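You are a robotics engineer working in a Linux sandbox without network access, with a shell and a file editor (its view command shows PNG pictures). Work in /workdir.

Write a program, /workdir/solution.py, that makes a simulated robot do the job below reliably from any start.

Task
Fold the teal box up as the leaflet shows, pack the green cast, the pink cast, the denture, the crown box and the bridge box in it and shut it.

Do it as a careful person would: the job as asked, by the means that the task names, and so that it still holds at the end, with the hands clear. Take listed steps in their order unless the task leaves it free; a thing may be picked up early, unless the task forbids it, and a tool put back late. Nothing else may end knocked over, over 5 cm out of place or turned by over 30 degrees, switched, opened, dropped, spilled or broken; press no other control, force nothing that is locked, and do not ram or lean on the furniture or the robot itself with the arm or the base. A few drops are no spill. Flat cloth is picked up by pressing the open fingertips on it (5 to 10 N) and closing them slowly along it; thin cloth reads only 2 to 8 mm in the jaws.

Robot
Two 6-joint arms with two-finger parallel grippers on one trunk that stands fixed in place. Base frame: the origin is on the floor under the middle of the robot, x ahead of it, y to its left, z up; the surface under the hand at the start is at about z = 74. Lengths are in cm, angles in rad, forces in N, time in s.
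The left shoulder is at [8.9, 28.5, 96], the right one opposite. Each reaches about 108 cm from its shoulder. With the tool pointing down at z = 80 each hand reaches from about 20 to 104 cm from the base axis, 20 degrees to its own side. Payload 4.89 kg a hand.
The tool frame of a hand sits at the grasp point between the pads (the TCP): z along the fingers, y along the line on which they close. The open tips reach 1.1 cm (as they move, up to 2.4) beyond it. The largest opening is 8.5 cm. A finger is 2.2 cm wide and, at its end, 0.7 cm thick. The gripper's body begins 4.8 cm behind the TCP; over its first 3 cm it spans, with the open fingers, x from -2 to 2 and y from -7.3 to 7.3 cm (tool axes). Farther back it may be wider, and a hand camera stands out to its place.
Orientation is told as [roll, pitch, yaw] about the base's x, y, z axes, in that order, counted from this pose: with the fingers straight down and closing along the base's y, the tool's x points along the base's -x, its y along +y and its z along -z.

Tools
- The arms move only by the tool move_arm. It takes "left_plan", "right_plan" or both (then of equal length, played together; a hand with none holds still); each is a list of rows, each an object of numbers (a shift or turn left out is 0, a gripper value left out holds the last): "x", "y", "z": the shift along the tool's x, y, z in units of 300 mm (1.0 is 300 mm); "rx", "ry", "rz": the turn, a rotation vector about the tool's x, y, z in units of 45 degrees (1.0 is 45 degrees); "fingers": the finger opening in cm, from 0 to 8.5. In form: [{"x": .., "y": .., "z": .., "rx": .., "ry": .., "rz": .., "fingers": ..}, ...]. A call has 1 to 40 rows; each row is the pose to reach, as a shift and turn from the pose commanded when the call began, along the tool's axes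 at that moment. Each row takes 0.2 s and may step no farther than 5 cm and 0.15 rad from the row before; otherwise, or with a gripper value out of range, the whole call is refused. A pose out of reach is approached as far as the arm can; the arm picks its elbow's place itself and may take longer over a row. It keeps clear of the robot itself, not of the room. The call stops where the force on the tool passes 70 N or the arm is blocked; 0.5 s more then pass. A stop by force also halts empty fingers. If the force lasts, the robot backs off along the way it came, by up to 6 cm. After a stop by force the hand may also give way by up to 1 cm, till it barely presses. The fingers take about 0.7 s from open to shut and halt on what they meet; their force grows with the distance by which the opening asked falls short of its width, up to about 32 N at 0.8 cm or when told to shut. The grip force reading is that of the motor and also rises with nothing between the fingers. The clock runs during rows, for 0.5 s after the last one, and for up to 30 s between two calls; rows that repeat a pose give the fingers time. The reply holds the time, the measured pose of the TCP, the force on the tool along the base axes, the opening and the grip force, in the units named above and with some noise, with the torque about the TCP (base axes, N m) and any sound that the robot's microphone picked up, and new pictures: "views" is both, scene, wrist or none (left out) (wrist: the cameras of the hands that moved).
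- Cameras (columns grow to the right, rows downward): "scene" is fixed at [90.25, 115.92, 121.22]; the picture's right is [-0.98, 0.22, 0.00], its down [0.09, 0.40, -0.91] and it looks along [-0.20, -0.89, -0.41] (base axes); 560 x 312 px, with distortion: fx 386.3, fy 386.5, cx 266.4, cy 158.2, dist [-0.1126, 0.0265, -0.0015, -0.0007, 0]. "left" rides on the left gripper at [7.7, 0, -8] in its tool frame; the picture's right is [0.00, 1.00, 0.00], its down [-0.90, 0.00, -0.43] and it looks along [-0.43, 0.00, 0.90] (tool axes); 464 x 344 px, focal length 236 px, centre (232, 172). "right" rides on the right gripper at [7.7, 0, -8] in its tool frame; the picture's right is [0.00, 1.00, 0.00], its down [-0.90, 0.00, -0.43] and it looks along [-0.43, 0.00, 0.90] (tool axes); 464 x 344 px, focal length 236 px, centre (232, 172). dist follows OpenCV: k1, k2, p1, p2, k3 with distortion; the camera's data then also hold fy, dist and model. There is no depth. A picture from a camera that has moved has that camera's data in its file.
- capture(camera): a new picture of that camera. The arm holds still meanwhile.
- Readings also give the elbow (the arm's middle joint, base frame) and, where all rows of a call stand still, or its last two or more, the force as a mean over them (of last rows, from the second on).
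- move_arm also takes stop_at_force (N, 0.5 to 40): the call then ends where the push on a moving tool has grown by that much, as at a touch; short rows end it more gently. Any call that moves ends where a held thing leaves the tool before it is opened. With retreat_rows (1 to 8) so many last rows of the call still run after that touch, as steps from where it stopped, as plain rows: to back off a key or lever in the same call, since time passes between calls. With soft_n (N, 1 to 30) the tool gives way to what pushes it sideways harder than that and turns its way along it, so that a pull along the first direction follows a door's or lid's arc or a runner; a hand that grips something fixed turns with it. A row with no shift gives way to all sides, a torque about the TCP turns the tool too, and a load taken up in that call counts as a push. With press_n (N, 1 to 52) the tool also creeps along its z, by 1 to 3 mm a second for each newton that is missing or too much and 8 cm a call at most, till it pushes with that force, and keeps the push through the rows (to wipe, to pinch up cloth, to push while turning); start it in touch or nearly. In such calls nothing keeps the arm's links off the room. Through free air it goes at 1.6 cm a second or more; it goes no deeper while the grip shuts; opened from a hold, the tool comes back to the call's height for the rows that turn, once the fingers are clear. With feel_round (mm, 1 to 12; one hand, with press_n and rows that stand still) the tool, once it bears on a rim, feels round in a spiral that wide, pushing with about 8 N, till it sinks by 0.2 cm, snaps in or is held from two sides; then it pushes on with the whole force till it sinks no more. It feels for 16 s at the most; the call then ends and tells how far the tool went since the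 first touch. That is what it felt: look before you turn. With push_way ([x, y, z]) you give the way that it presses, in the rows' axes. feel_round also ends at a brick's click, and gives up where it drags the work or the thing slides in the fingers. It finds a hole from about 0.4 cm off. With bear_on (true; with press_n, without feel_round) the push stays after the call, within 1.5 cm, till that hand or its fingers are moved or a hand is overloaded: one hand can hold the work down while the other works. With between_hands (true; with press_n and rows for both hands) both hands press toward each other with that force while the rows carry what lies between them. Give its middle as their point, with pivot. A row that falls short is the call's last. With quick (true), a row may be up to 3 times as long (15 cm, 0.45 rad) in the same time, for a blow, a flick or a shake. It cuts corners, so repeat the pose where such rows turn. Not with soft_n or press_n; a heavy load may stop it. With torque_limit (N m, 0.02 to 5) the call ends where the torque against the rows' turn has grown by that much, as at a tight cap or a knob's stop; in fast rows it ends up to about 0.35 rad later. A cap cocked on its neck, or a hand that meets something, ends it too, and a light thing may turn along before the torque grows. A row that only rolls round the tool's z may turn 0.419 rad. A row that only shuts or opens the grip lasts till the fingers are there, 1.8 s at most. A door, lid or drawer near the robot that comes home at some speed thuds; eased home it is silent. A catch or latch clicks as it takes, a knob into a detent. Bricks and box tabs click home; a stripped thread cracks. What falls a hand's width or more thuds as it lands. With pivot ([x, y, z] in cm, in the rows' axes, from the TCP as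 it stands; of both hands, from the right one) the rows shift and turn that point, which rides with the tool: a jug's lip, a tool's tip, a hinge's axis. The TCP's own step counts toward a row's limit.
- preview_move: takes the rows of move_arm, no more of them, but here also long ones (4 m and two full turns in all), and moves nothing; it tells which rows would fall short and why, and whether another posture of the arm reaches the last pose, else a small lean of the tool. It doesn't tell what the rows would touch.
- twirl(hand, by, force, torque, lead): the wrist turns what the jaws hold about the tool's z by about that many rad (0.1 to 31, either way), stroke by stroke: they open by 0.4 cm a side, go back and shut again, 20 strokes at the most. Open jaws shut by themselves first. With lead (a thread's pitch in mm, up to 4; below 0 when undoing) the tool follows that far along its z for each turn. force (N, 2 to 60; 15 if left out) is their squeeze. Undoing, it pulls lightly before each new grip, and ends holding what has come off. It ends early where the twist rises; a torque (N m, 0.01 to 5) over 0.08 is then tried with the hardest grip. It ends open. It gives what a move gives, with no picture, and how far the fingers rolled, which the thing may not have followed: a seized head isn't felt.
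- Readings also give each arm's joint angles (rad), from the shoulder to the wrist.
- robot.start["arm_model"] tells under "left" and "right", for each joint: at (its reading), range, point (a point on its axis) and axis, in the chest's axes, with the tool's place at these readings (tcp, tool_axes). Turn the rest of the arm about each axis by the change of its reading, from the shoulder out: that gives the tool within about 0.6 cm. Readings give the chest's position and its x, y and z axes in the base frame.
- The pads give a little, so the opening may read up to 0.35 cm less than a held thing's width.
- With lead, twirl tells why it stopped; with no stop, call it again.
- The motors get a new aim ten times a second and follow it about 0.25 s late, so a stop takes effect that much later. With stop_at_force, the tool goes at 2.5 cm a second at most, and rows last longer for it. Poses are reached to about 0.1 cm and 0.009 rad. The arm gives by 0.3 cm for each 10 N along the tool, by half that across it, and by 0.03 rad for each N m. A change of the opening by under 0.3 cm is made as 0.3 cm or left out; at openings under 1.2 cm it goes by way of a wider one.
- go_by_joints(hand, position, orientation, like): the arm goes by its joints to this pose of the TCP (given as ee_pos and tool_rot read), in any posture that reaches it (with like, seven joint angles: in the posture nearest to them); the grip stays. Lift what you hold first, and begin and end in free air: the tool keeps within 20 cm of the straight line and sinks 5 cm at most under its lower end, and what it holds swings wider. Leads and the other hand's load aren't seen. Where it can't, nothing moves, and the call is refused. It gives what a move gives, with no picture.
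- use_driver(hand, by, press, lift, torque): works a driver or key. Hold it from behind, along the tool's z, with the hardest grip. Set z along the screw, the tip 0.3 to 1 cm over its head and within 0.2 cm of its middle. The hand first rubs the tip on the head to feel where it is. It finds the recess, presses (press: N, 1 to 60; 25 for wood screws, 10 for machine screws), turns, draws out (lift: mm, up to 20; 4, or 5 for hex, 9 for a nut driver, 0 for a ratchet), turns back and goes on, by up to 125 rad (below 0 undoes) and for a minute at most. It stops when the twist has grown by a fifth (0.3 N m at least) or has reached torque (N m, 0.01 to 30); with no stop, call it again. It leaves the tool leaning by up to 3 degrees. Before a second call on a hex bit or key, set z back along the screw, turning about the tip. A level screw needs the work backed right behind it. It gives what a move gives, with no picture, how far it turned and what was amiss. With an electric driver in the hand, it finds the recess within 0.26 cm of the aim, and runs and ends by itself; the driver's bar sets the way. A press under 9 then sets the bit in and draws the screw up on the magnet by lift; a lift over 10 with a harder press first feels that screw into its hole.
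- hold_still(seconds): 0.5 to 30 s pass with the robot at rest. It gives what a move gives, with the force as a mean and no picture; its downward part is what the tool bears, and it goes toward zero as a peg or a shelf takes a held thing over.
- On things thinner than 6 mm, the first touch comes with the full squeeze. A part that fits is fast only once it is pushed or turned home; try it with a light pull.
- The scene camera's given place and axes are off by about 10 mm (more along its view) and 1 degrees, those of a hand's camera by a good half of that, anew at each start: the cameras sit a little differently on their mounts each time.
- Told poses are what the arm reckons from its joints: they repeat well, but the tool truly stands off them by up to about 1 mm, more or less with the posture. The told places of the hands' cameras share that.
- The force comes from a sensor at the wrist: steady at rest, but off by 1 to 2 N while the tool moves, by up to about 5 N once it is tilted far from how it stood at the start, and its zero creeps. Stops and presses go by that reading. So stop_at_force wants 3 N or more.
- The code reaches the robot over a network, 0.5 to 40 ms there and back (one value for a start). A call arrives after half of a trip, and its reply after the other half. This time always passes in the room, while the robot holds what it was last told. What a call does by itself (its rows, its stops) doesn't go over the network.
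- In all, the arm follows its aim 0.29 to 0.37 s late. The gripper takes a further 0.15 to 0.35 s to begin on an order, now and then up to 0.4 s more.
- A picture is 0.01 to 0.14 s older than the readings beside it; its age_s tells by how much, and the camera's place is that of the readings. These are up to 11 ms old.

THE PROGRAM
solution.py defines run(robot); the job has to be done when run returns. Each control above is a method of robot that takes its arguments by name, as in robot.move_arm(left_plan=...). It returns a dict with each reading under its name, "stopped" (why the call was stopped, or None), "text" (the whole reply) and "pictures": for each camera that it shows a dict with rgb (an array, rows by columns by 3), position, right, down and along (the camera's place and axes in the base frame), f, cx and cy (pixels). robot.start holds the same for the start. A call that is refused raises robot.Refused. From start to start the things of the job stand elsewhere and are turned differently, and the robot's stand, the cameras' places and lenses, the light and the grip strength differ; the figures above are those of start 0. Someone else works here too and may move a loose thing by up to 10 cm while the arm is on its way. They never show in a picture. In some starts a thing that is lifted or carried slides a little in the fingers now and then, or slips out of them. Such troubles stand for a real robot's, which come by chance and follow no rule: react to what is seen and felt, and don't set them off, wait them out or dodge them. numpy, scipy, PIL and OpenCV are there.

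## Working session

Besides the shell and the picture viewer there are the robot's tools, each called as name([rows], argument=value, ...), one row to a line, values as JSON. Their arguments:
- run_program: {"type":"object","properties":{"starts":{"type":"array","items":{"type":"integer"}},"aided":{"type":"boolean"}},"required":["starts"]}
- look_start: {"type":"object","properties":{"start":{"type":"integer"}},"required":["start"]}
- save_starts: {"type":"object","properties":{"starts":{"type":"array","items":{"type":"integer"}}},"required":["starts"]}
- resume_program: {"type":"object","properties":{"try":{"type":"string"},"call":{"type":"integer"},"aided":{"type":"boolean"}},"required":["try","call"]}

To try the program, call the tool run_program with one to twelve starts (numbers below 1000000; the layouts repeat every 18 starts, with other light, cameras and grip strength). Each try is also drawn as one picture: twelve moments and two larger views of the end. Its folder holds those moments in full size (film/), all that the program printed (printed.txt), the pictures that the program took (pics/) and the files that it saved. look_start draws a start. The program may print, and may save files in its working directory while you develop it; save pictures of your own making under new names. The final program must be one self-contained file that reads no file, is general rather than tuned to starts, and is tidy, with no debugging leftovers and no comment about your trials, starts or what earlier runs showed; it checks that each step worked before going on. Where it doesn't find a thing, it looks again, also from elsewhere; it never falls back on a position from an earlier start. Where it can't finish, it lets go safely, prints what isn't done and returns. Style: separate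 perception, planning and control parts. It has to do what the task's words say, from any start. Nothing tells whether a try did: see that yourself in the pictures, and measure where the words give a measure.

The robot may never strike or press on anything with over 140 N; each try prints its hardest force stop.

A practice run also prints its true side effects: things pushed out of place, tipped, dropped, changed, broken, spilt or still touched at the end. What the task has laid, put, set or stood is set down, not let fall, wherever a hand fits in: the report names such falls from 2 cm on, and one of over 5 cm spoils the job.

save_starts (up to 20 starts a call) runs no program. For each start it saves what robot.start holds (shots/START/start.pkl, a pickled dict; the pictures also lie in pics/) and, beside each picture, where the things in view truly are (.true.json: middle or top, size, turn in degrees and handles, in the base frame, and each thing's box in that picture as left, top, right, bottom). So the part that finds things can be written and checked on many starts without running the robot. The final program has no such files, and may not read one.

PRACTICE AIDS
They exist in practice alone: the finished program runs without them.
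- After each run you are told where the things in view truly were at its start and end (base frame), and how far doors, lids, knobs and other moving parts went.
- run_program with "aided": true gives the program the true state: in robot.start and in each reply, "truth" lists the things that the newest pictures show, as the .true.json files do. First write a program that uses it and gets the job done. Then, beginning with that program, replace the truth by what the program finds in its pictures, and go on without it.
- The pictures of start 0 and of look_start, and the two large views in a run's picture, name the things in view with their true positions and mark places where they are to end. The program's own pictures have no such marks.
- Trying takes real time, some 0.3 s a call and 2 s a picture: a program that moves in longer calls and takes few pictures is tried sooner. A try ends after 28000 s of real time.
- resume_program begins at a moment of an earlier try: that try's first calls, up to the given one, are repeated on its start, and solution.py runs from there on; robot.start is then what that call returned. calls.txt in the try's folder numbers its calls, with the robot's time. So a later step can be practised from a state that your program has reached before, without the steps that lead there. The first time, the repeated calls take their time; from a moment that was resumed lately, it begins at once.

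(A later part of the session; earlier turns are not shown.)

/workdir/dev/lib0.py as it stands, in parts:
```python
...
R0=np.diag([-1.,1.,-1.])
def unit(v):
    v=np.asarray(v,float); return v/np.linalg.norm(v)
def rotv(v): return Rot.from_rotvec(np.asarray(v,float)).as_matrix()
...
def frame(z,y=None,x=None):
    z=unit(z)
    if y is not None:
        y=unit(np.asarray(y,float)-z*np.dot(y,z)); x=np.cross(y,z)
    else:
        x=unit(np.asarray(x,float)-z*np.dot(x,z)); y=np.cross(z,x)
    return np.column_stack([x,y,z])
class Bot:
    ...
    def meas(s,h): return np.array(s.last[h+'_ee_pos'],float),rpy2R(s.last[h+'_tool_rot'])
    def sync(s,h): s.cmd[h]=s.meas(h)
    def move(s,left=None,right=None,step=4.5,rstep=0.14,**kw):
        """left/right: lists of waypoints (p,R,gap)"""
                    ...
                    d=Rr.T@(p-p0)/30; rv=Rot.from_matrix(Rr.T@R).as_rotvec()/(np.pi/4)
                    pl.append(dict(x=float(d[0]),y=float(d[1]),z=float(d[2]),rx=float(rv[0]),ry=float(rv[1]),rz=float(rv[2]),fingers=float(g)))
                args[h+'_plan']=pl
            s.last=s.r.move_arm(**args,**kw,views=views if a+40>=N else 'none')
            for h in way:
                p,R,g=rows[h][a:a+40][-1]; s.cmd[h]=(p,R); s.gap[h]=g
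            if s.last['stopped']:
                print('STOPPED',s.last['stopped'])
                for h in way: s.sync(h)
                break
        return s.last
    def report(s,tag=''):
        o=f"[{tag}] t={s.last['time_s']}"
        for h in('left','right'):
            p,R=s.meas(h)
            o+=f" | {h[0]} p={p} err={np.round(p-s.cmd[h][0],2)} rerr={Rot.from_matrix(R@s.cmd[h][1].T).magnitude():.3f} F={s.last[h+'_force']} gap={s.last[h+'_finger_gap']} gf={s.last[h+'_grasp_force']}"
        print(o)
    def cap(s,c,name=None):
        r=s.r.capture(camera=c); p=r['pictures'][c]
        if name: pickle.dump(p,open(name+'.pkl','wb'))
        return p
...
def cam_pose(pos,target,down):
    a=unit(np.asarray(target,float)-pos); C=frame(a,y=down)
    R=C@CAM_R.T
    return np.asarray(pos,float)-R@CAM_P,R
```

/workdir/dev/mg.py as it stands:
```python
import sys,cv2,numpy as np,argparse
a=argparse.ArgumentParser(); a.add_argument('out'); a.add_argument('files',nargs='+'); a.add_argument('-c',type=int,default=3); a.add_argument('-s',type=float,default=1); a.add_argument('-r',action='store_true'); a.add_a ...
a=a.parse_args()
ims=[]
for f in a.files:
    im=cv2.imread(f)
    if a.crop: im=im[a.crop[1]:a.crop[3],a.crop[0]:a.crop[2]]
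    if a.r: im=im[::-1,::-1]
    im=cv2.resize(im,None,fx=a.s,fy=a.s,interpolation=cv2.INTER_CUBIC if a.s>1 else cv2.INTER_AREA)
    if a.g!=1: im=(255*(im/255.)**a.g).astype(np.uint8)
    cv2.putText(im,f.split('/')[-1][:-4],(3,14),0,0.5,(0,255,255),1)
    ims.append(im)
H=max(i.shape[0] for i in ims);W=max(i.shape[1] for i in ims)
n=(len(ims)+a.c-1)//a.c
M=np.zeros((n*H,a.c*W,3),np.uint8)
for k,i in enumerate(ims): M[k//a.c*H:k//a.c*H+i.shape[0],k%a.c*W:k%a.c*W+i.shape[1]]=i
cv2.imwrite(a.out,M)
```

View /workdir/v/a.png

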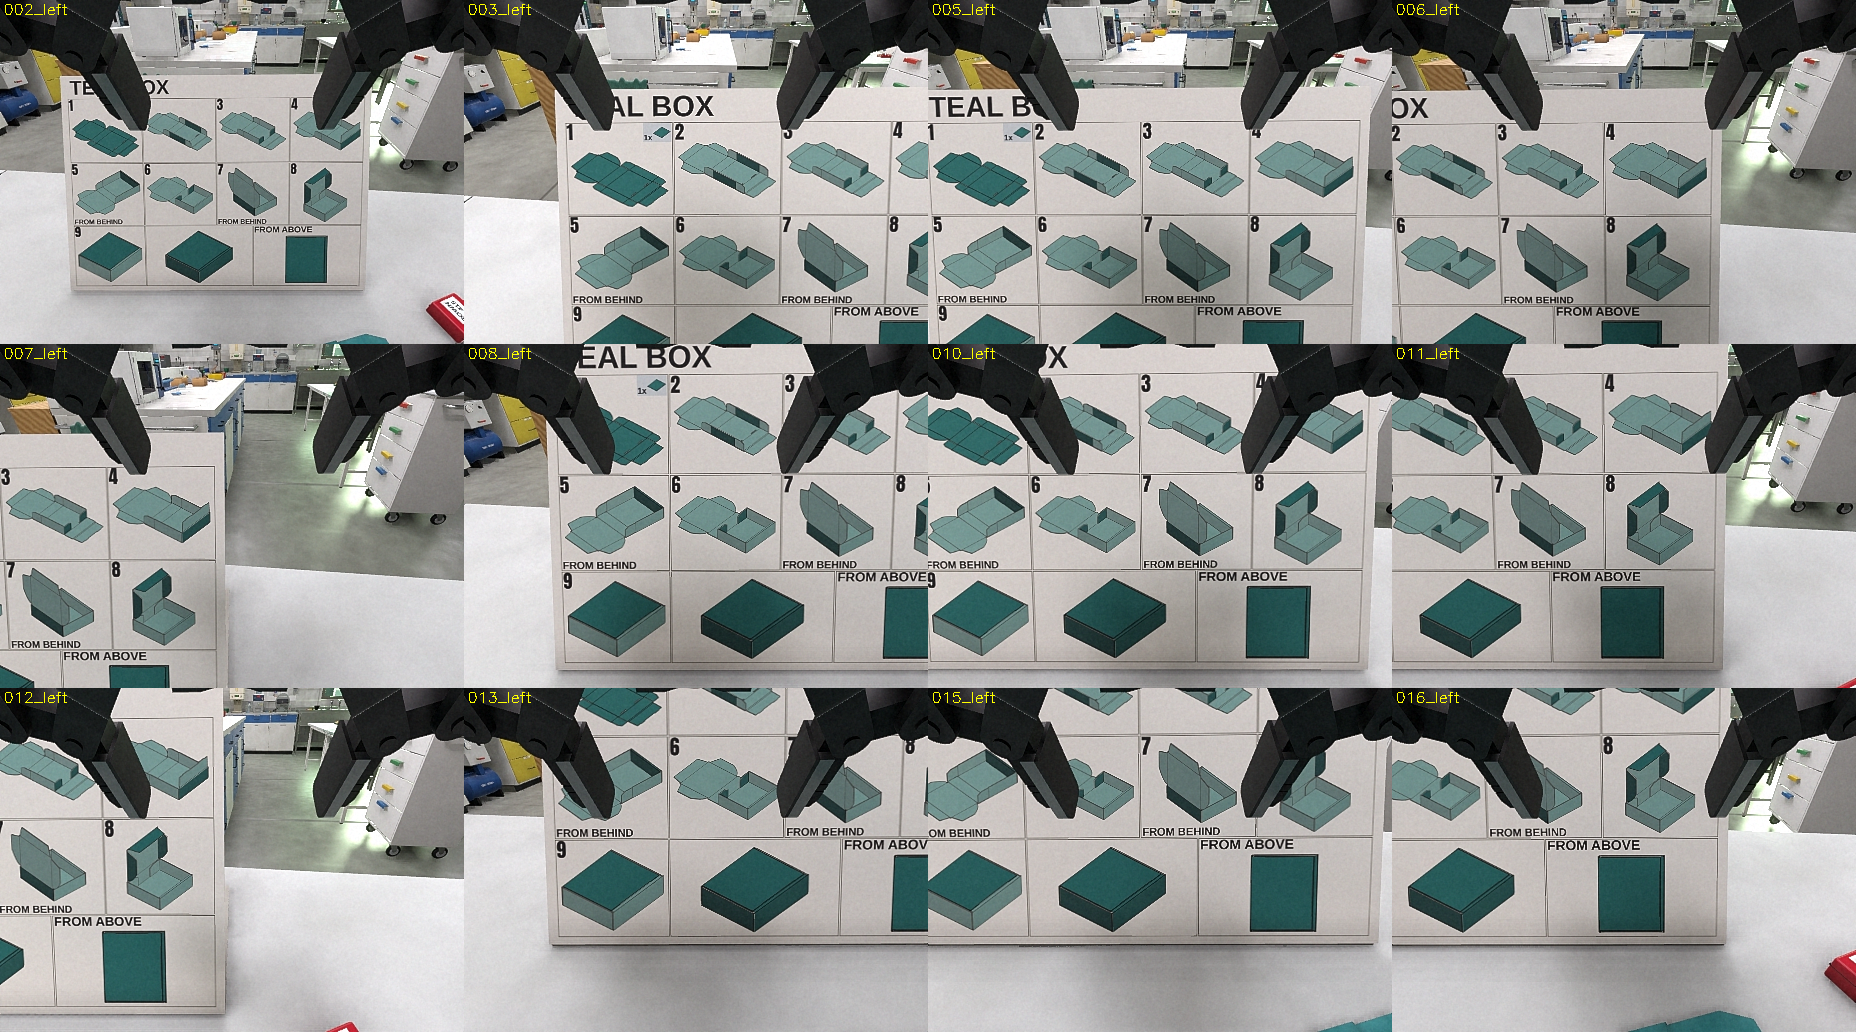

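```bash
cd /workdir/dev; python3 - <<'E'
s=open('lib0.py').read()
s=s.replace("""                for h in way: s.sync(h)
                break
""","""                for h in way: s.sync(h)
                break
            for h in way:
                if np.linalg.norm(s.meas(h)[0]-s.cmd[h][0])>1.5: print('SHORT',h,s.last['text'][-400:]); s.sync(h)
""")
open('lib0.py','w').write(s)
E
cat > e2.py <<'E'
def run(robot):
    b=Bot(robot)
    A=np.array([108.2,25.2,74]);B=np.array([81.4,-7.6,74])
    u=unit(B-A); n=np.array([u[1],-u[0],0]); 
    tilt=np.radians(25)
    up=np.array([0,0,1])*np.cos(tilt)-n*np.sin(tilt); nn=n*np.cos(tilt)+np.array([0,0,1])*np.sin(tilt)
    b.move(right=[(np.array([45,-25,105.]),None)])
    def look(fx,hh,dist):
        c=A+(B-A)*fx+up*hh
        pos=c+unit(nn+up*0.15)*dist
        p,R=cam_pose(pos,c,up)
        r=b.move(left=[(p,R)],views='wrist')
    look(.5,16,30)
    for hh,fxs in((21,(.4,.62,.85)),(13,(.85,.62,.38,.2)),(7,(.2,.5,.8))):
        for fx in fxs:
            look(fx,hh,14)
    look(.5,16,30)
    c=np.array([70.1,18.4,74.]); Rb=rotv([0,0,np.radians(-26)])
    k=0
    for (x,y,h) in[(0,8,45),(-8,-14,20),(8,-14,20),(8,0,20),(-8,0,20),(-8,12,20),(8,12,20),(8,26,20),(-8,26,20),(-4.5,-8,15),(-4.5,-19,15)]:
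        t=c+Rb@[x,y,0]
        p,R=cam_pose(t+[0,0,h],t,Rb@[1,0,0])
        r=b.move(left=[(p,R)],views='wrist'); pickle.dump(r['pictures']['left'],open(f'top{k}.pkl','wb')); k+=1
    # gripper seen by the other hand
    pg=np.array([55,0,100.])
    b.move(left=[(np.array([55,35,105.]),R0)])
    b.move(right=[(pg,rotv([0,0,np.pi/2])@R0)])
    p,R=cam_pose(pg+[0,25,6],pg+[0,0,6],[0,0,1])
    b.move(left=[(p,R)]); b.report()
    for g in(8.5,6,4,2,0):
        b.move(right=[(None,None,g)]*5); b.cap('left',f'grip{g}'); b.cap('right',f'own{g}'); b.report()
    b.move(right=[(pg,R0)]); b.cap('left','gripside')
    print(b.last['text'])
E
cat lib0.py e2.py > ../solution.py
```

```text
(no output)
```

run_program(starts=[0], aided=true)

```text
start 0: the program ran to its end; ended at 64 s after 44 calls; force stops 0; side effects: none; picture: runs/003_start0/film.png
truly, at the start (base frame, cm): teal box middle [70.1, 18.4, 74.1], turned -26.0 degrees; green cast middle [87.8, 61.0, 75.3], turned 139.0 degrees; teal box inside top [70.2, 18.5, 74.3], turned -26.0 degrees; pink cast middle [102.7, 57.6, 75.3], turned 34.0 degrees; denture middle [52.0, -7.0, 75.0], turned -132.0 degrees; crown box middle [71.9, -9.0, 75.1], turned -21.0 degrees; bridge box middle [44.0, 12.1, 75.1], turned -93.0 degrees; teal box left back ear middle [63.7, 33.5, 74.1], turned to 0.0 degrees (shut 90.0, open 0.0); teal box left side middle [59.0, 23.9, 74.1], turned to 0.0 degrees (shut 90.0, open 0.0); teal box inner wall middle [62.5, 3.1, 74.1], turned to -0.0 degrees (shut 90.0, open 0.0); teal box left lid wing middle [69.5, 42.8, 74.1], turned to 0.0 degrees (shut 90.0, open 0.0); teal box wall top middle [63.9, 5.8, 74.1], turned to -0.0 degrees (shut 90.0, open 0.0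); teal box front wall middle [65.2, 8.6, 74.1], turned to -0.0 degrees (shut 90.0, open 0.0); teal box left front ear middle [54.2, 14.2, 74.1], turned to -0.0 degrees (shut 90.0, open 0.0); teal box back wall middle [74.9, 28.2, 74.1], turned to -0.0 degrees (shut 90.0, open 0.0); teal box right front ear middle [76.4, 3.2, 74.1], turned to -0.0 degrees (shut 90.0, open 0.0)
truly, at the end (base frame, cm): teal box middle [70.1, 18.4, 74.1], turned -26.0 degrees; green cast middle [87.8, 61.0, 75.3], turned 139.0 degrees; teal box inside top [70.2, 18.5, 74.3], turned -26.0 degrees; pink cast middle [102.7, 57.6, 75.3], turned 34.0 degrees; denture middle [52.0, -7.0, 75.0], turned -132.0 degrees; crown box middle [71.9, -9.0, 75.1], turned -21.0 degrees; bridge box middle [44.0, 12.1, 75.1], turned -93.0 degrees; teal box inner wall middle [62.5, 3.1, 74.1], turned to -0.0 degrees (shut 90.0, open 0.0); teal box wall top middle [63.9, 5.8, 74.1], turned to -0.0 degrees (shut 90.0, open 0.0); teal box front wall middle [65.2, 8.6, 74.1], turned to -0.0 degrees (shut 90.0, open 0.0); teal box left front ear middle [54.2, 14.2, 74.1], turned to -0.0 degrees (shut 90.0, open 0.0); teal box right front ear middle [76.4, 3.2, 74.1], turned to -0.0 degrees (shut 90.0, open 0.0); teal box left side middle [59.0, 23.9, 74.1], turned to 0.0 degrees (shut 90.0, open 0.0); teal box right side middle [81.2, 12.9, 74.1], turned to 0.0 degrees (shut 90.0, open 0.0); teal box left back ear middle [63.7, 33.5, 74.1], turned to 0.0 degrees (shut 90.0, open 0.0); teal box back wall middle [74.9, 28.2, 74.1], turned to -0.0 degrees (shut 90.0, open 0.0)
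truly, parts that move: teal box left back ear turns from 90 (shut) to 0 (open) degrees: 0 at the start, 0 to 0 on the way, 0 at the end; teal box left side turns from 90 (shut) to 0 (open) degrees: 0 at the start, 0 to 0 on the way, 0 at the end; teal box inner wall turns from 90 (shut) to 0 (open) degrees: -0 at the start, -0 to -0 on the way, -0 at the end; teal box left lid wing turns from 90 (shut) to 0 (open) degrees: 0 at the start, 0 to 0 on the way, 0 at the end; teal box wall top turns from 90 (shut) to 0 (open) degrees: -0 at the start, -0 to -0 on the way, -0 at the end; teal box front wall turns from 90 (shut) to 0 (open) degrees: -0 at the start, -0 to -0 on the way, -0 at the end; teal box left front ear turns from 90 (shut) to 0 (open) degrees: -0 at the start, -0 to -0 on the way, -0 at the end; teal box back wall turns from 90 (shut) to 0 (open) degrees: -0 at the start, -0 to -0 on the way, -0 at the end
.0, 0.0, 1.0]]
SHORT left rot: [0.002, 0.0, 0.0]
right_force: [-0.2, -0.2, 0.0]
right_moment: [0.01, 0.0, -0.01]
right_finger_gap: 8.53
right_grasp_force: 0.1
right_joint angles: [0.091, -0.187, 0.0, 1.977, 1.791, 1.569, 0.091]
right_elbow: [-1.9, -41.98, 137.82]
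left joints allow a turn about the tool's z of: [2.618, -3.316]
chest position: [0.01, 0.0, 95.99]
chest axes: [[1.0, 0.0, 0.0], [0.0, 1.0, 0.0], [0.0, 0.0, 1.0]]
[] t=49.7 | l p=[ 55.    14.56 109.53] err=[0.   0.1  0.03] rerr=0.003 F=[-0.4, 3.9, -0.6] gap=8.53 gf=0.0 | r p=[ 5.503e+01 -3.000e-02  9.997e+01] err=[ 0.03 -0.03 -0.03] rerr=0.005 F=[0.0, -0.2, -0.2] gap=8.53 gf=0.0
[] t=51.4 | l p=[ 54.99  14.58 109.49] err=[-0.01  0.12 -0.01] rerr=0.004 F=[-0.5, 3.8, -0.5] gap=8.53 gf=0.1 | r p=[ 5.503e+01 -3.000e-02  9.997e+01] err=[ 0.03 -0.03 -0.03] rerr=0.005 F=[-0.1, 0.0, -0.1] gap=8.53 gf=0.1
[] t=54.0 | l p=[ 54.98  14.59 109.49] err=[-0.02  0.13 -0.01] rerr=0.004 F=[-0.4, 3.9, -0.1] gap=8.53 gf=0.1 | r p=[ 5.503e+01 -3.000e-02  9.997e+01] err=[ 0.03 -0.03 -0.03] rerr=0.005 F=[0.0, -0.1, -0.2] gap=6.03 gf=0.1
[] t=56.1 | l p=[ 54.98  14.59 109.49] err=[-0.02  0.13 -0.01] rerr=0.004 F=[-0.6, 3.8, -0.2] gap=8.53 gf=0.1 | r p=[ 5.503e+01 -3.000e-02  9.997e+01] err=[ 0.03 -0.03 -0.03] rerr=0.005 F=[0.0, -0.2, -0.1] gap=4.03 gf=0.0
[] t=58.3 | l p=[ 54.98  14.59 109.49] err=[-0.02  0.13 -0.01] rerr=0.004 F=[-0.6, 3.9, -0.5] gap=8.53 gf=0.1 | r p=[ 5.503e+01 -3.000e-02  9.997e+01] err=[ 0.03 -0.03 -0.03] rerr=0.005 F=[0.0, 0.1, -0.2] gap=2.03 gf=0.1
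[] t=60.5 | l p=[ 54.98  14.59 109.49] err=[-0.02  0.13 -0.01] rerr=0.004 F=[-0.5, 4.0, -0.4] gap=8.53 gf=0.1 | r p=[ 5.503e+01 -3.000e-02  9.997e+01] err=[ 0.03 -0.03 -0.03] rerr=0.005 F=[0.1, -0.1, -0.2] gap=0.0 gf=23.3
time_s: 63.7
left_ee_pos: [54.98, 14.59, 109.49]
left_tool_rot: [0.005, -1.129, -1.574]
left_force: [-0.7, 3.9, -0.5]
left_moment: [-0.28, 0.01, -0.01]
left_finger_gap: 8.53
left_grasp_force: 0.1
left_joint angles: [-0.164, 0.044, 0.0, 1.93, 1.646, 0.469, -1.937]
left_elbow: [8.0, 41.61, 138.5]
right_ee_pos: [55.03, -0.02, 99.98]
right_tool_rot: [-0.003, 0.0, 0.0]
right_force: [-0.2, -0.3, 0.0]
right_moment: [0.04, 0.0, -0.01]
right_finger_gap: 0.0
right_grasp_force: 23.2
right_joint angles: [0.501, 0.377, 0.0, 1.485, 1.862, 1.574, 0.499]
right_elbow: [19.39, -33.91, 135.5]
right joints allow a turn about the tool's z of: [2.443, -3.491]
chest position: [0.01, 0.0, 95.99]
chest axes: [[1.0, 0.0, 0.0], [0.0, 1.0, 0.0], [0.0, 0.0, 1.0]]
```

```bash
cd /workdir; ls runs/003_start0 runs/003_start0/pics | grep -v json | tr '\n' ' '; F=($(ls runs/003_start0/pics/*_left.png)); python3 dev/mg.py v/a.png ${F[@]:2:9} -c 3 -r -s 1.4 -g 0.75;  python3 dev/mg.py v/b.png ${F[@]:13:11} -c 4 -r -s 1
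```

```text
runs/003_start0: calls.txt film film.png grip0.pkl grip2.pkl grip4.pkl grip6.pkl grip8.5.pkl gripside.pkl own0.pkl own2.pkl own4.pkl own6.pkl own8.5.pkl pics printed.txt solution.py top0.pkl top1.pkl top10.pkl top2.pkl top3.pkl top4.pkl top5.pkl top6.pkl top7.pkl top8.pkl top9.pkl  runs/003_start0/pics: 000_left.png 000_right.png 000_scene.png 002_left.png 003_left.png 005_left.png 006_left.png 007_left.png 008_left.png 009_left.png 011_left.png 012_left.png 013_left.png 014_left.png 015_left.png 017_left.png 018_left.png 019_left.png 021_left.png 022_left.png 023_left.png 024_left.png 026_left.png 027_left.png 028_left.png 030_left.png 037_left.png 038_right.png 040_left.png 041_right.png 043_left.png 044_right.png 047_left.png 048_right.png 050_left.png 051_right.png 054_left.png 
```

View /workdir/v/a.png

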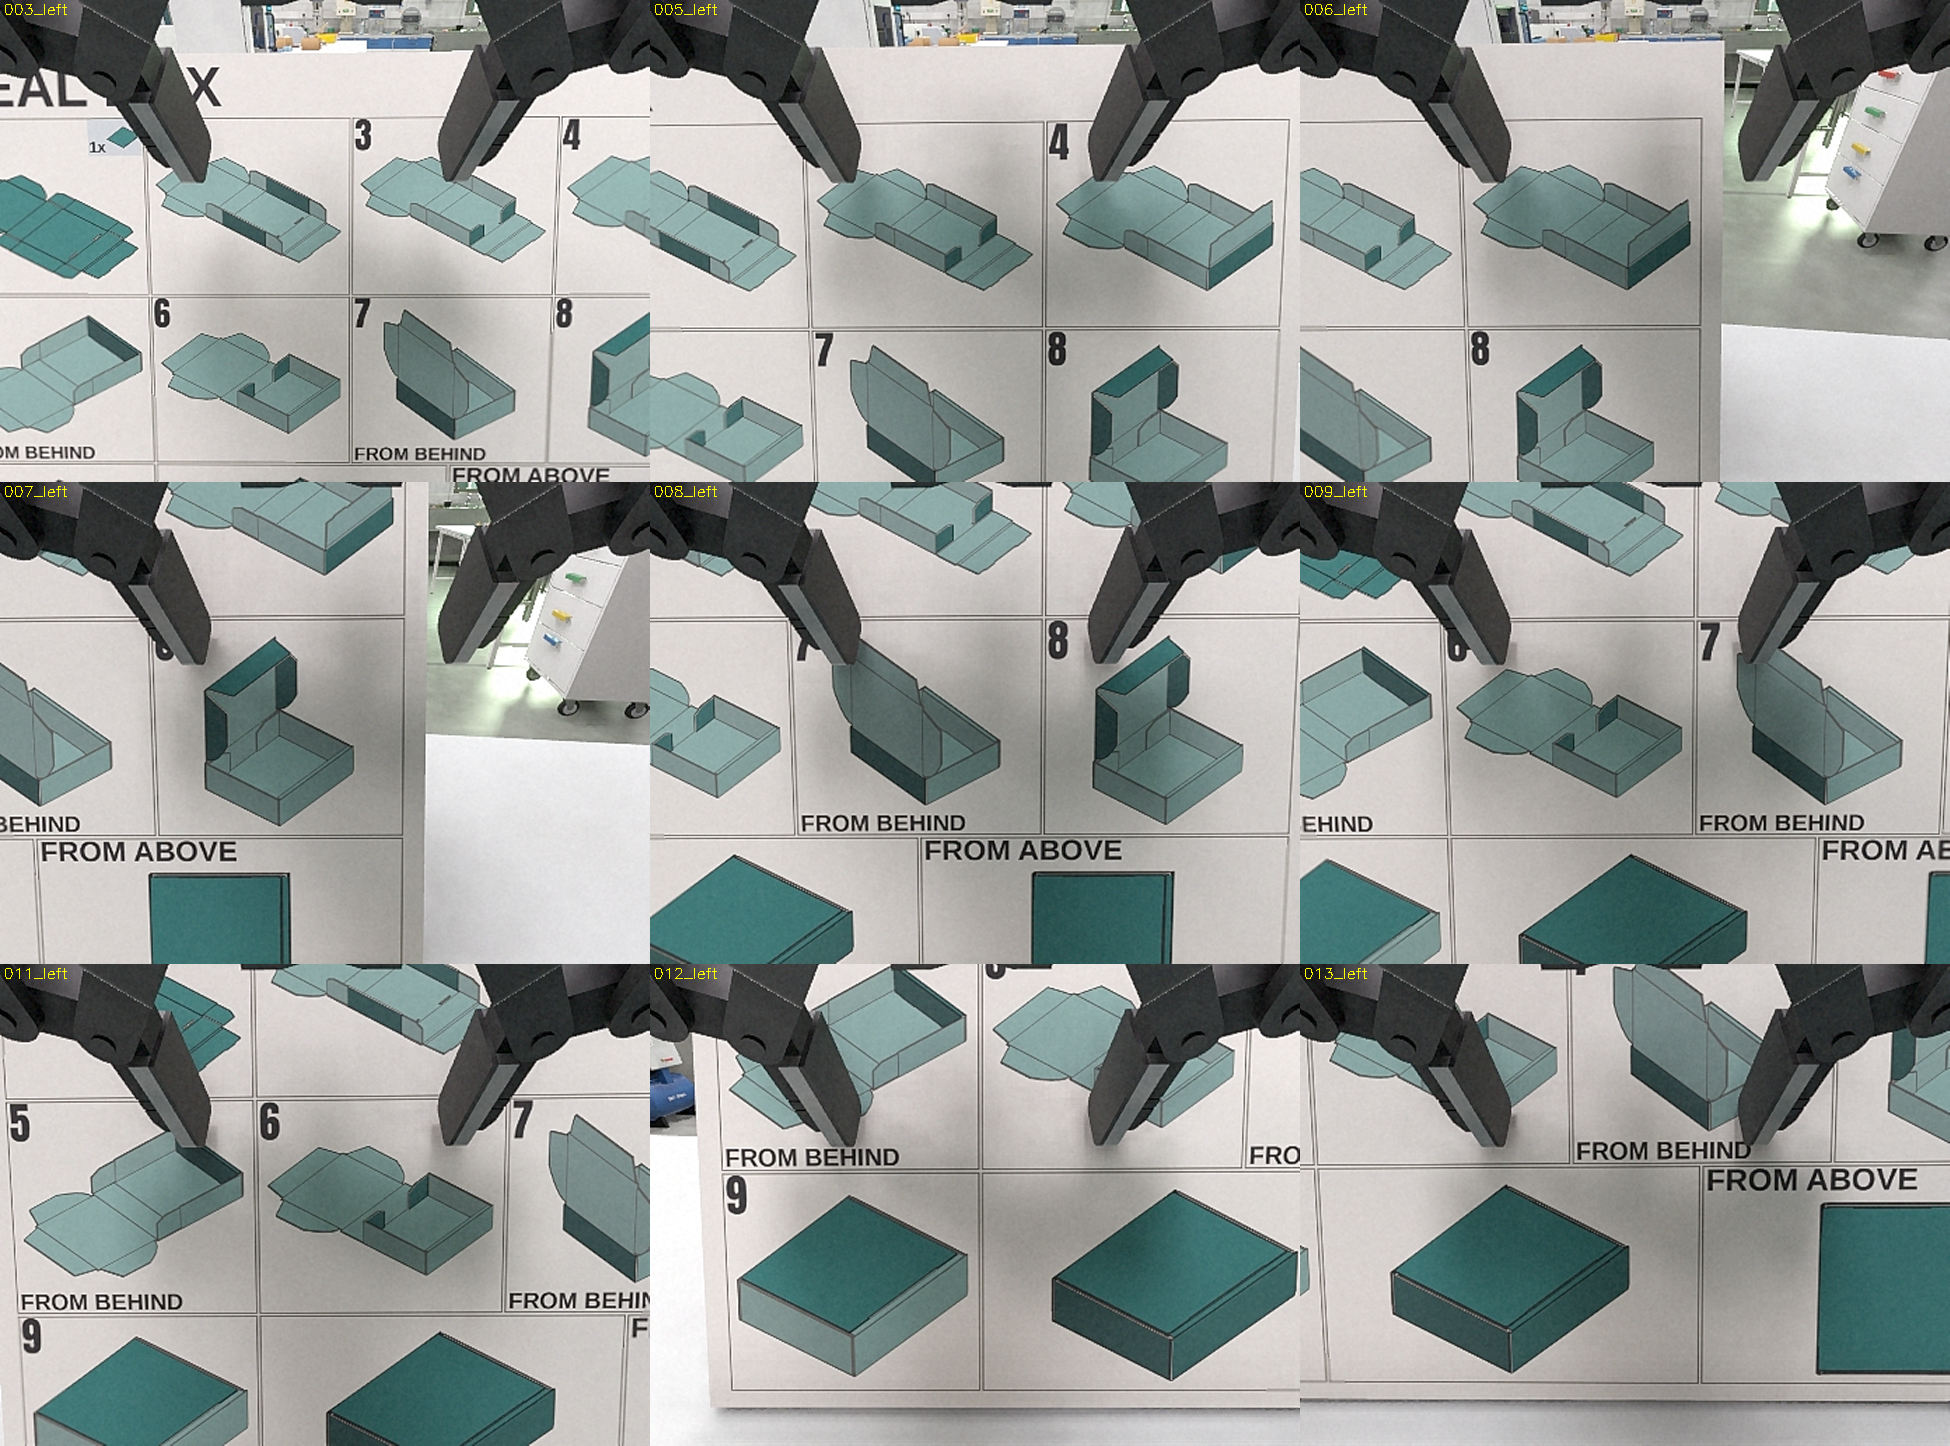

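View /workdir/v/b.png

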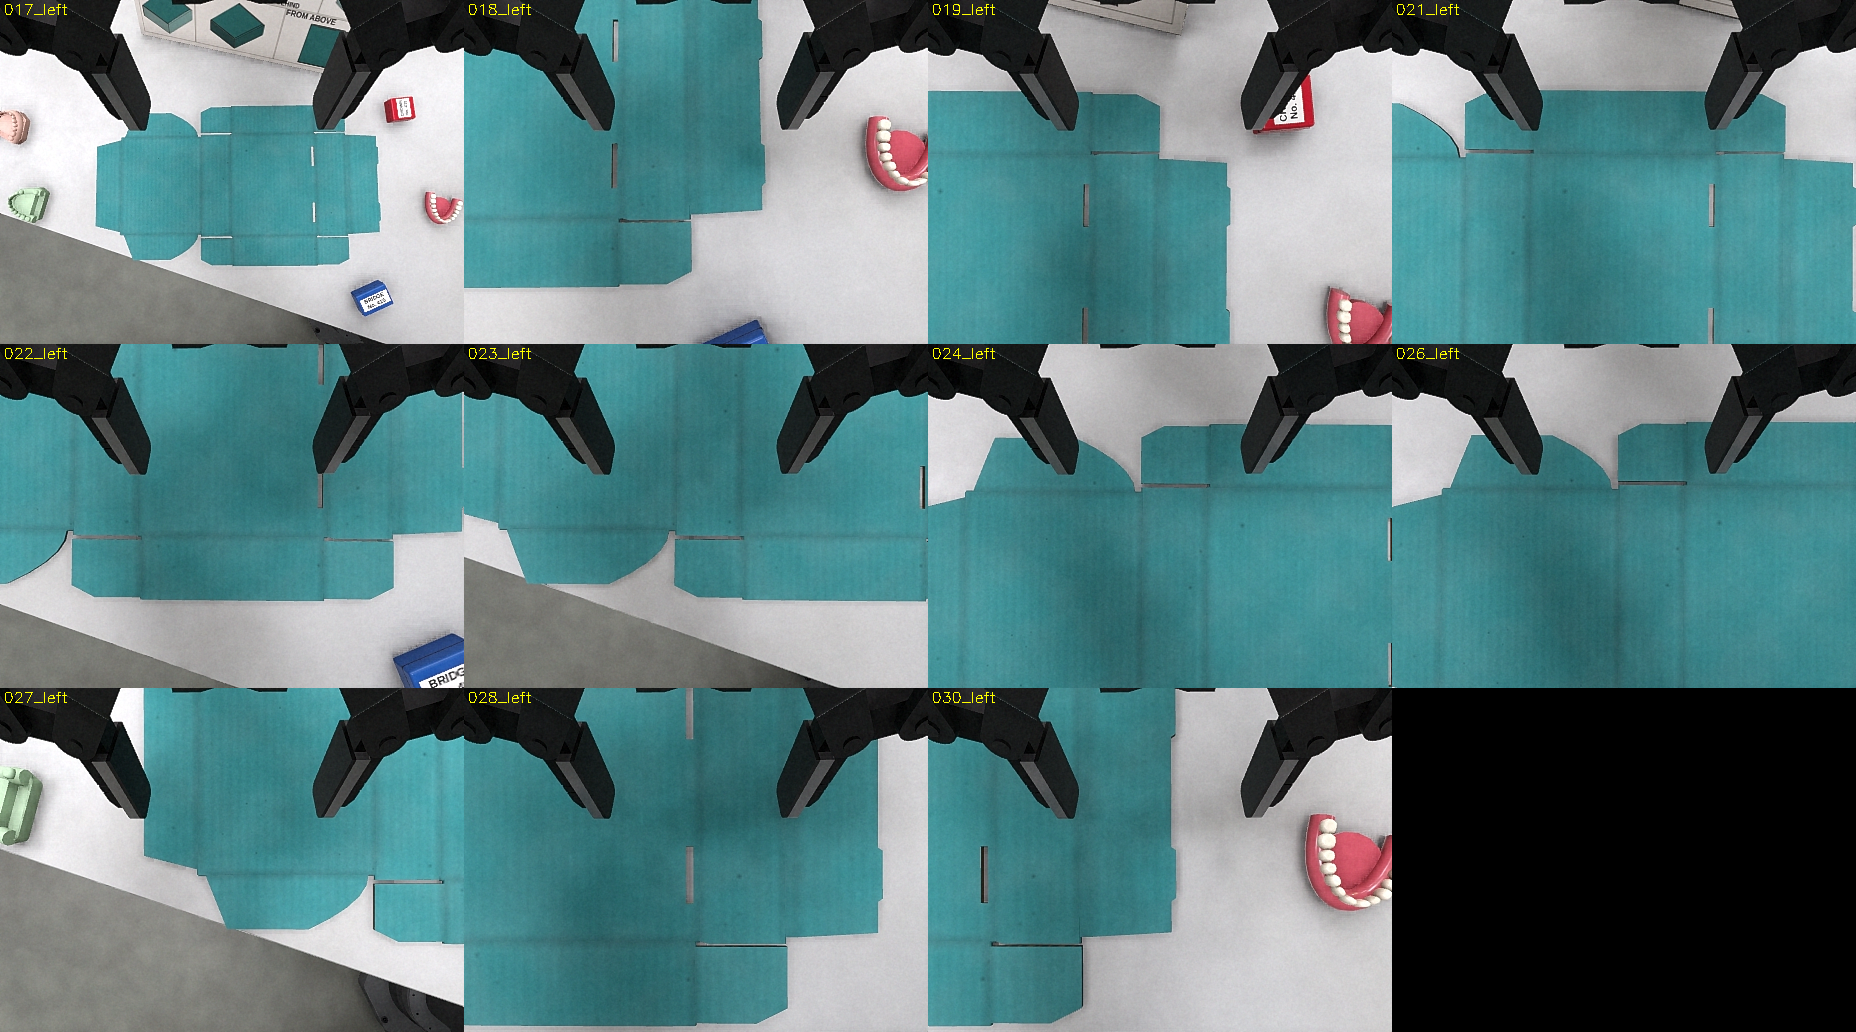

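```bash
cd /workdir; cat > dev/rect.py <<'E'
import pickle,numpy as np,cv2
from lib0 import *
c=np.array([70.1,18.4,74.3]); Rb=rotv([0,0,np.radians(-26)])
S=28
ys=np.arange(38,-23,-1/S); xs=np.arange(18,-18,-1/S)
Y,X=np.meshgrid(ys,xs)
P=c+X[...,None]*Rb[:,0]+Y[...,None]*Rb[:,1]
p=pickle.load(open('../runs/003_start0/top0.pkl','rb'))
def warp(p):
    d=P-p['position']; z=d@p['along']
    u=p['cx']+p['f']*(d@p['right'])/z; v=p['cy']+p['f']*(d@p['down'])/z
    return cv2.remap(p['rgb'],(u-.5).astype(np.float32),(v-.5).astype(np.float32),cv2.INTER_CUBIC),u,v
acc=np.zeros(P.shape[:2]+(3,)); best=np.full(P.shape[:2],1e9)
for k in range(0,9):
    p=pickle.load(open(f'../runs/003_start0/top{k}.pkl','rb'))
    im,u,v=warp(p)
    sc=np.hypot(u-232,v-130)+(1000 if k==0 else 0)
    ok=(u>0)&(u<463)&(v>0)&((v<210)|((abs(u-232)<80)&(v<330)))
    m=ok&(sc<best); acc[m]=im[m]; best[m]=sc[m]
im=acc.astype(np.uint8)[:,:,::-1].copy()
for y in range(-22,38,2):
    u=int((38-y)*S); cv2.line(im,(u,0),(u,12),(0,0,255),1); cv2.putText(im,str(y),(u-8,26),0,.45,(0,0,255),1)
for x in range(-16,18,2):
    v=int((18-x)*S); cv2.line(im,(0,v),(12,v),(0,0,255),1); cv2.putText(im,str(x),(14,v+4),0,.45,(0,0,255),1)
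for y in range(-22,38,2):
    for x in range(-16,18,2): cv2.circle(im,(int((38-y)*S),int((18-x)*S)),1,(0,0,255),-1)
cv2.imwrite('../v/a.png',im)
E
cd dev; python3 rect.py; cd ..; python3 dev/mg.py v/b.png runs/003_start0/pics/0{37,43,50,54}_left.png runs/003_start0/pics/0{44,51}_right.png  -c 3 -r -s 1.4 -g 0.55
```

```text
(no output)
```

View /workdir/v/a.png

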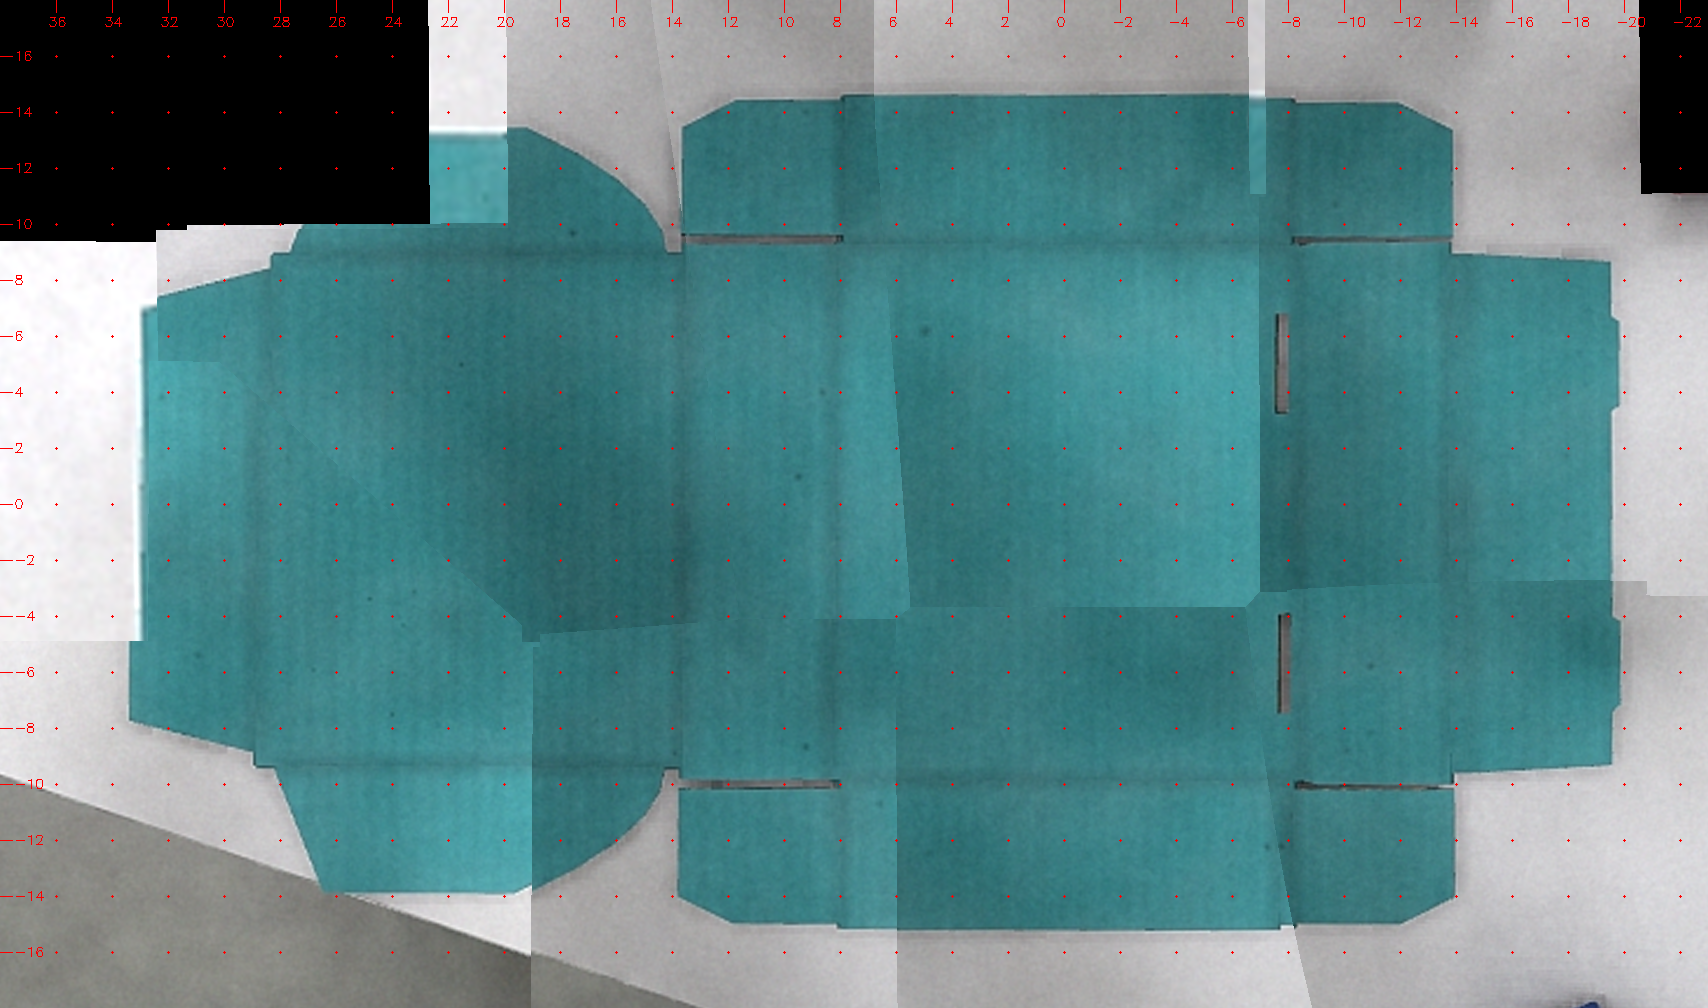

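View /workdir/v/b.png

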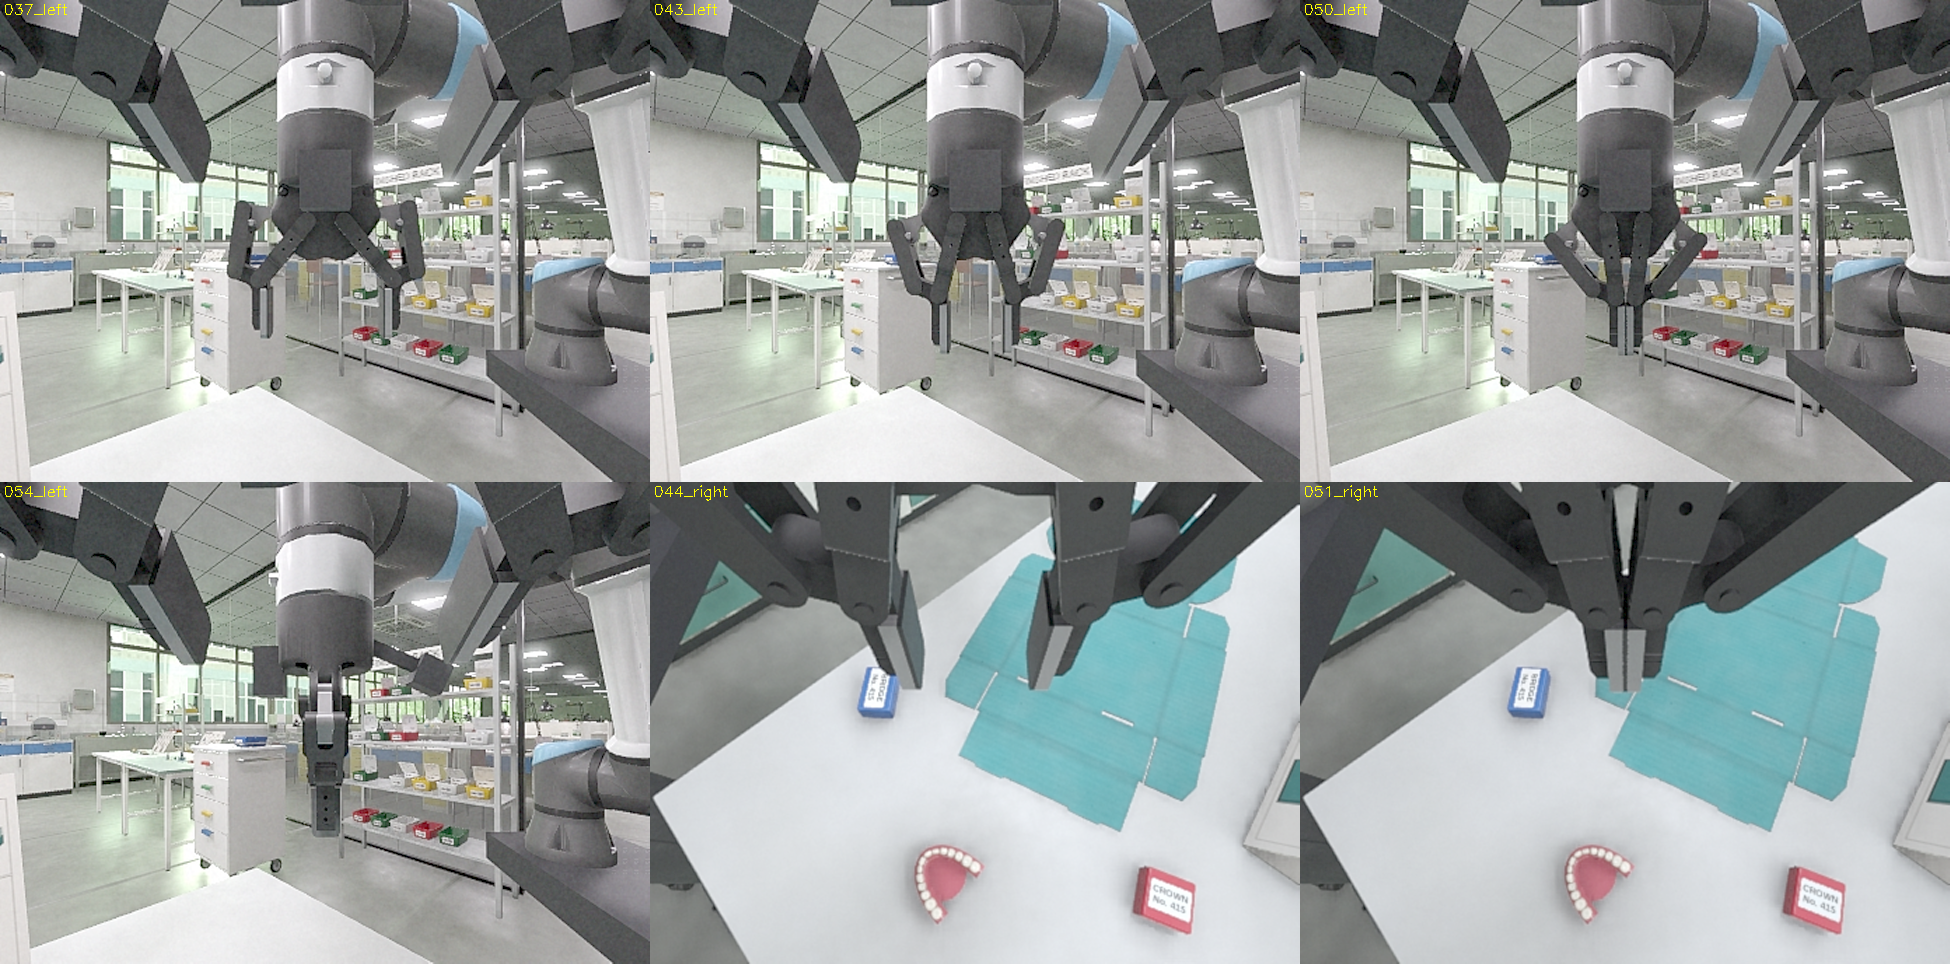

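```bash
cd /workdir/dev; python3 -c "import matplotlib; print(matplotlib.__version__)"; pip list 2>/dev/null | head -40; cat >> lib0.py <<'E'
SH={'teal box left side':'LS','teal box right side':'RS','teal box left front ear':'LFE','teal box right front ear':'RFE','teal box left back ear':'LBE','teal box right back ear':'RBE','teal box front wall':'FW','teal box wall top':'WT','teal box inner wall':'IW','teal box back wall':'BW','teal box lid':'LID','teal box lid flap':'FLAP','teal box left lid wing':'LW','teal box right lid wing':'RW'}
def things(r):
    t=r.get('truth') or []
    if isinstance(t,dict): t=t.get('things',t)
    return {x['name']:x for x in t}
def tstr(r):
    T=things(r); b=T.get('teal box')
    return (f"box {b['centre']} {b['yaw']} tilt {b['tilt']} " if b else '')+' '.join(f"{SH[n]}={T[n]['now']:.0f}" for n in SH if n in T)
E
cat > e3.py <<'E'
def run(robot):
    b=Bot(robot)
    print(type(robot.start['truth']), str(robot.start['truth'])[:300])
    c=np.array([70.1,18.4,74.]); Rb=rotv([0,0,np.radians(-26)])
    W=lambda *p:c+Rb@np.array(p,float)
    def rep(tag,h='left'):
        p,R=b.meas(h); tip=Rb.T@(p+R[:,2]*2.4-c)
        print(f"{tag} t={b.last['time_s']} tip={np.round(tip,2)} FL={np.round(Rb.T@b.last['left_force'],1)} FR={np.round(Rb.T@b.last['right_force'],1)} {tstr(b.last)}",b.last.get('sound',''))
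    # holder
    Rh=Rb@frame([-0.15,0.55,-1],y=[1,0,0]); 
    if Rh[0,0]>0 and 0: Rh=Rh@rotv([0,0,np.pi])
    Rh=Rb@frame([-0.1,0.55,-1],x=[0,-1,0])
    ph=W(4,-3,0.3)-Rh[:,2]*2.4
    Rl=Rb@frame([0,0,-1],x=[-1,0,0])
    pl=lambda x,z:W(x-1.1,0,z+2.4)
    b.move(left=[(pl(-16,10),Rl,0)],right=[(ph+[0,0,10],Rh,0)])
    b.move(left=[(pl(-16,1.5),Rl,0)],right=[(ph+[0,0,2],Rh,0)]); rep('above')
    b.move(right=[(ph+[0,0,2-k*.25],Rh,0) for k in range(1,14)],stop_at_force=4); rep('touch R','right'); print(b.last['text'])
    d=Rh.T@[0,0,-1]
    b.move(right=[(None,None)]*6,press_n=15,push_way=list(map(float,d)),bear_on=True); rep('press R','right'); print(b.last['text']); b.sync('right')
    b.move(left=[(pl(-16,1.5-k*.1),Rl,0) for k in range(1,22)],stop_at_force=3); rep('touch L')
    b.move(left=[(None,None)]*3); rep('still')
    p=b.meas('left')[0]
    for k in range(1,5):
        b.move(left=[(p+[0,0,.05*k],Rl)]*3); rep('up')
    z0=b.meas('left')[0][2]-76.4-0.1
    b.move(left=[(pl(-16+k*.1,z0),Rl,0) for k in range(1,20)],stop_at_force=4); rep('edge L')
    b.move(left=[(None,None)]*3); rep('still')
    x0=(Rb.T@(b.cmd['left'][0]-c))[0]+1.1
    L=5.25
    for a in(3,6,10,15,20,30,40,50):
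        r=np.radians(a)
        b.move(left=[(pl(x0+L*(1-np.cos(r))-.15*np.sin(r),z0+L*np.sin(r)),Rl)]*3,views='both' if a in(10,30) else 'none'); rep(f'a{a}')
    b.move(left=[(pl(-17,4),Rl)]*3,views='both'); rep('release')
    b.move(left=[(pl(-17,2.5),Rl)]*3)
    for x in(-13,-12,-11,-10,-9.7):
        b.move(left=[(pl(x,2.5),Rl)]*3); rep(f'x{x}')
    b.move(left=[(pl(-14,2.5),Rl)]*3,views='both'); rep('release')
    for x in(-9,-8,-7.5):
        b.move(left=[(pl(x,2.5),Rl)]*3); rep(f'x{x}')
        b.move(left=[(pl(-14,2.5),Rl)]*3); rep('release')
    b.last=robot.hold_still(seconds=10); rep('wait')
    b.move(left=[(None,None)],views='both'); rep('end')
E
cat lib0.py e3.py > ../solution.py
```

```text
Traceback (most recent call last):
  File "<string>", line 1, in <module>
    import matplotlib; print(matplotlib.__version__)
    ^^^^^^^^^^^^^^^^^
ModuleNotFoundError: No module named 'matplotlib'
```

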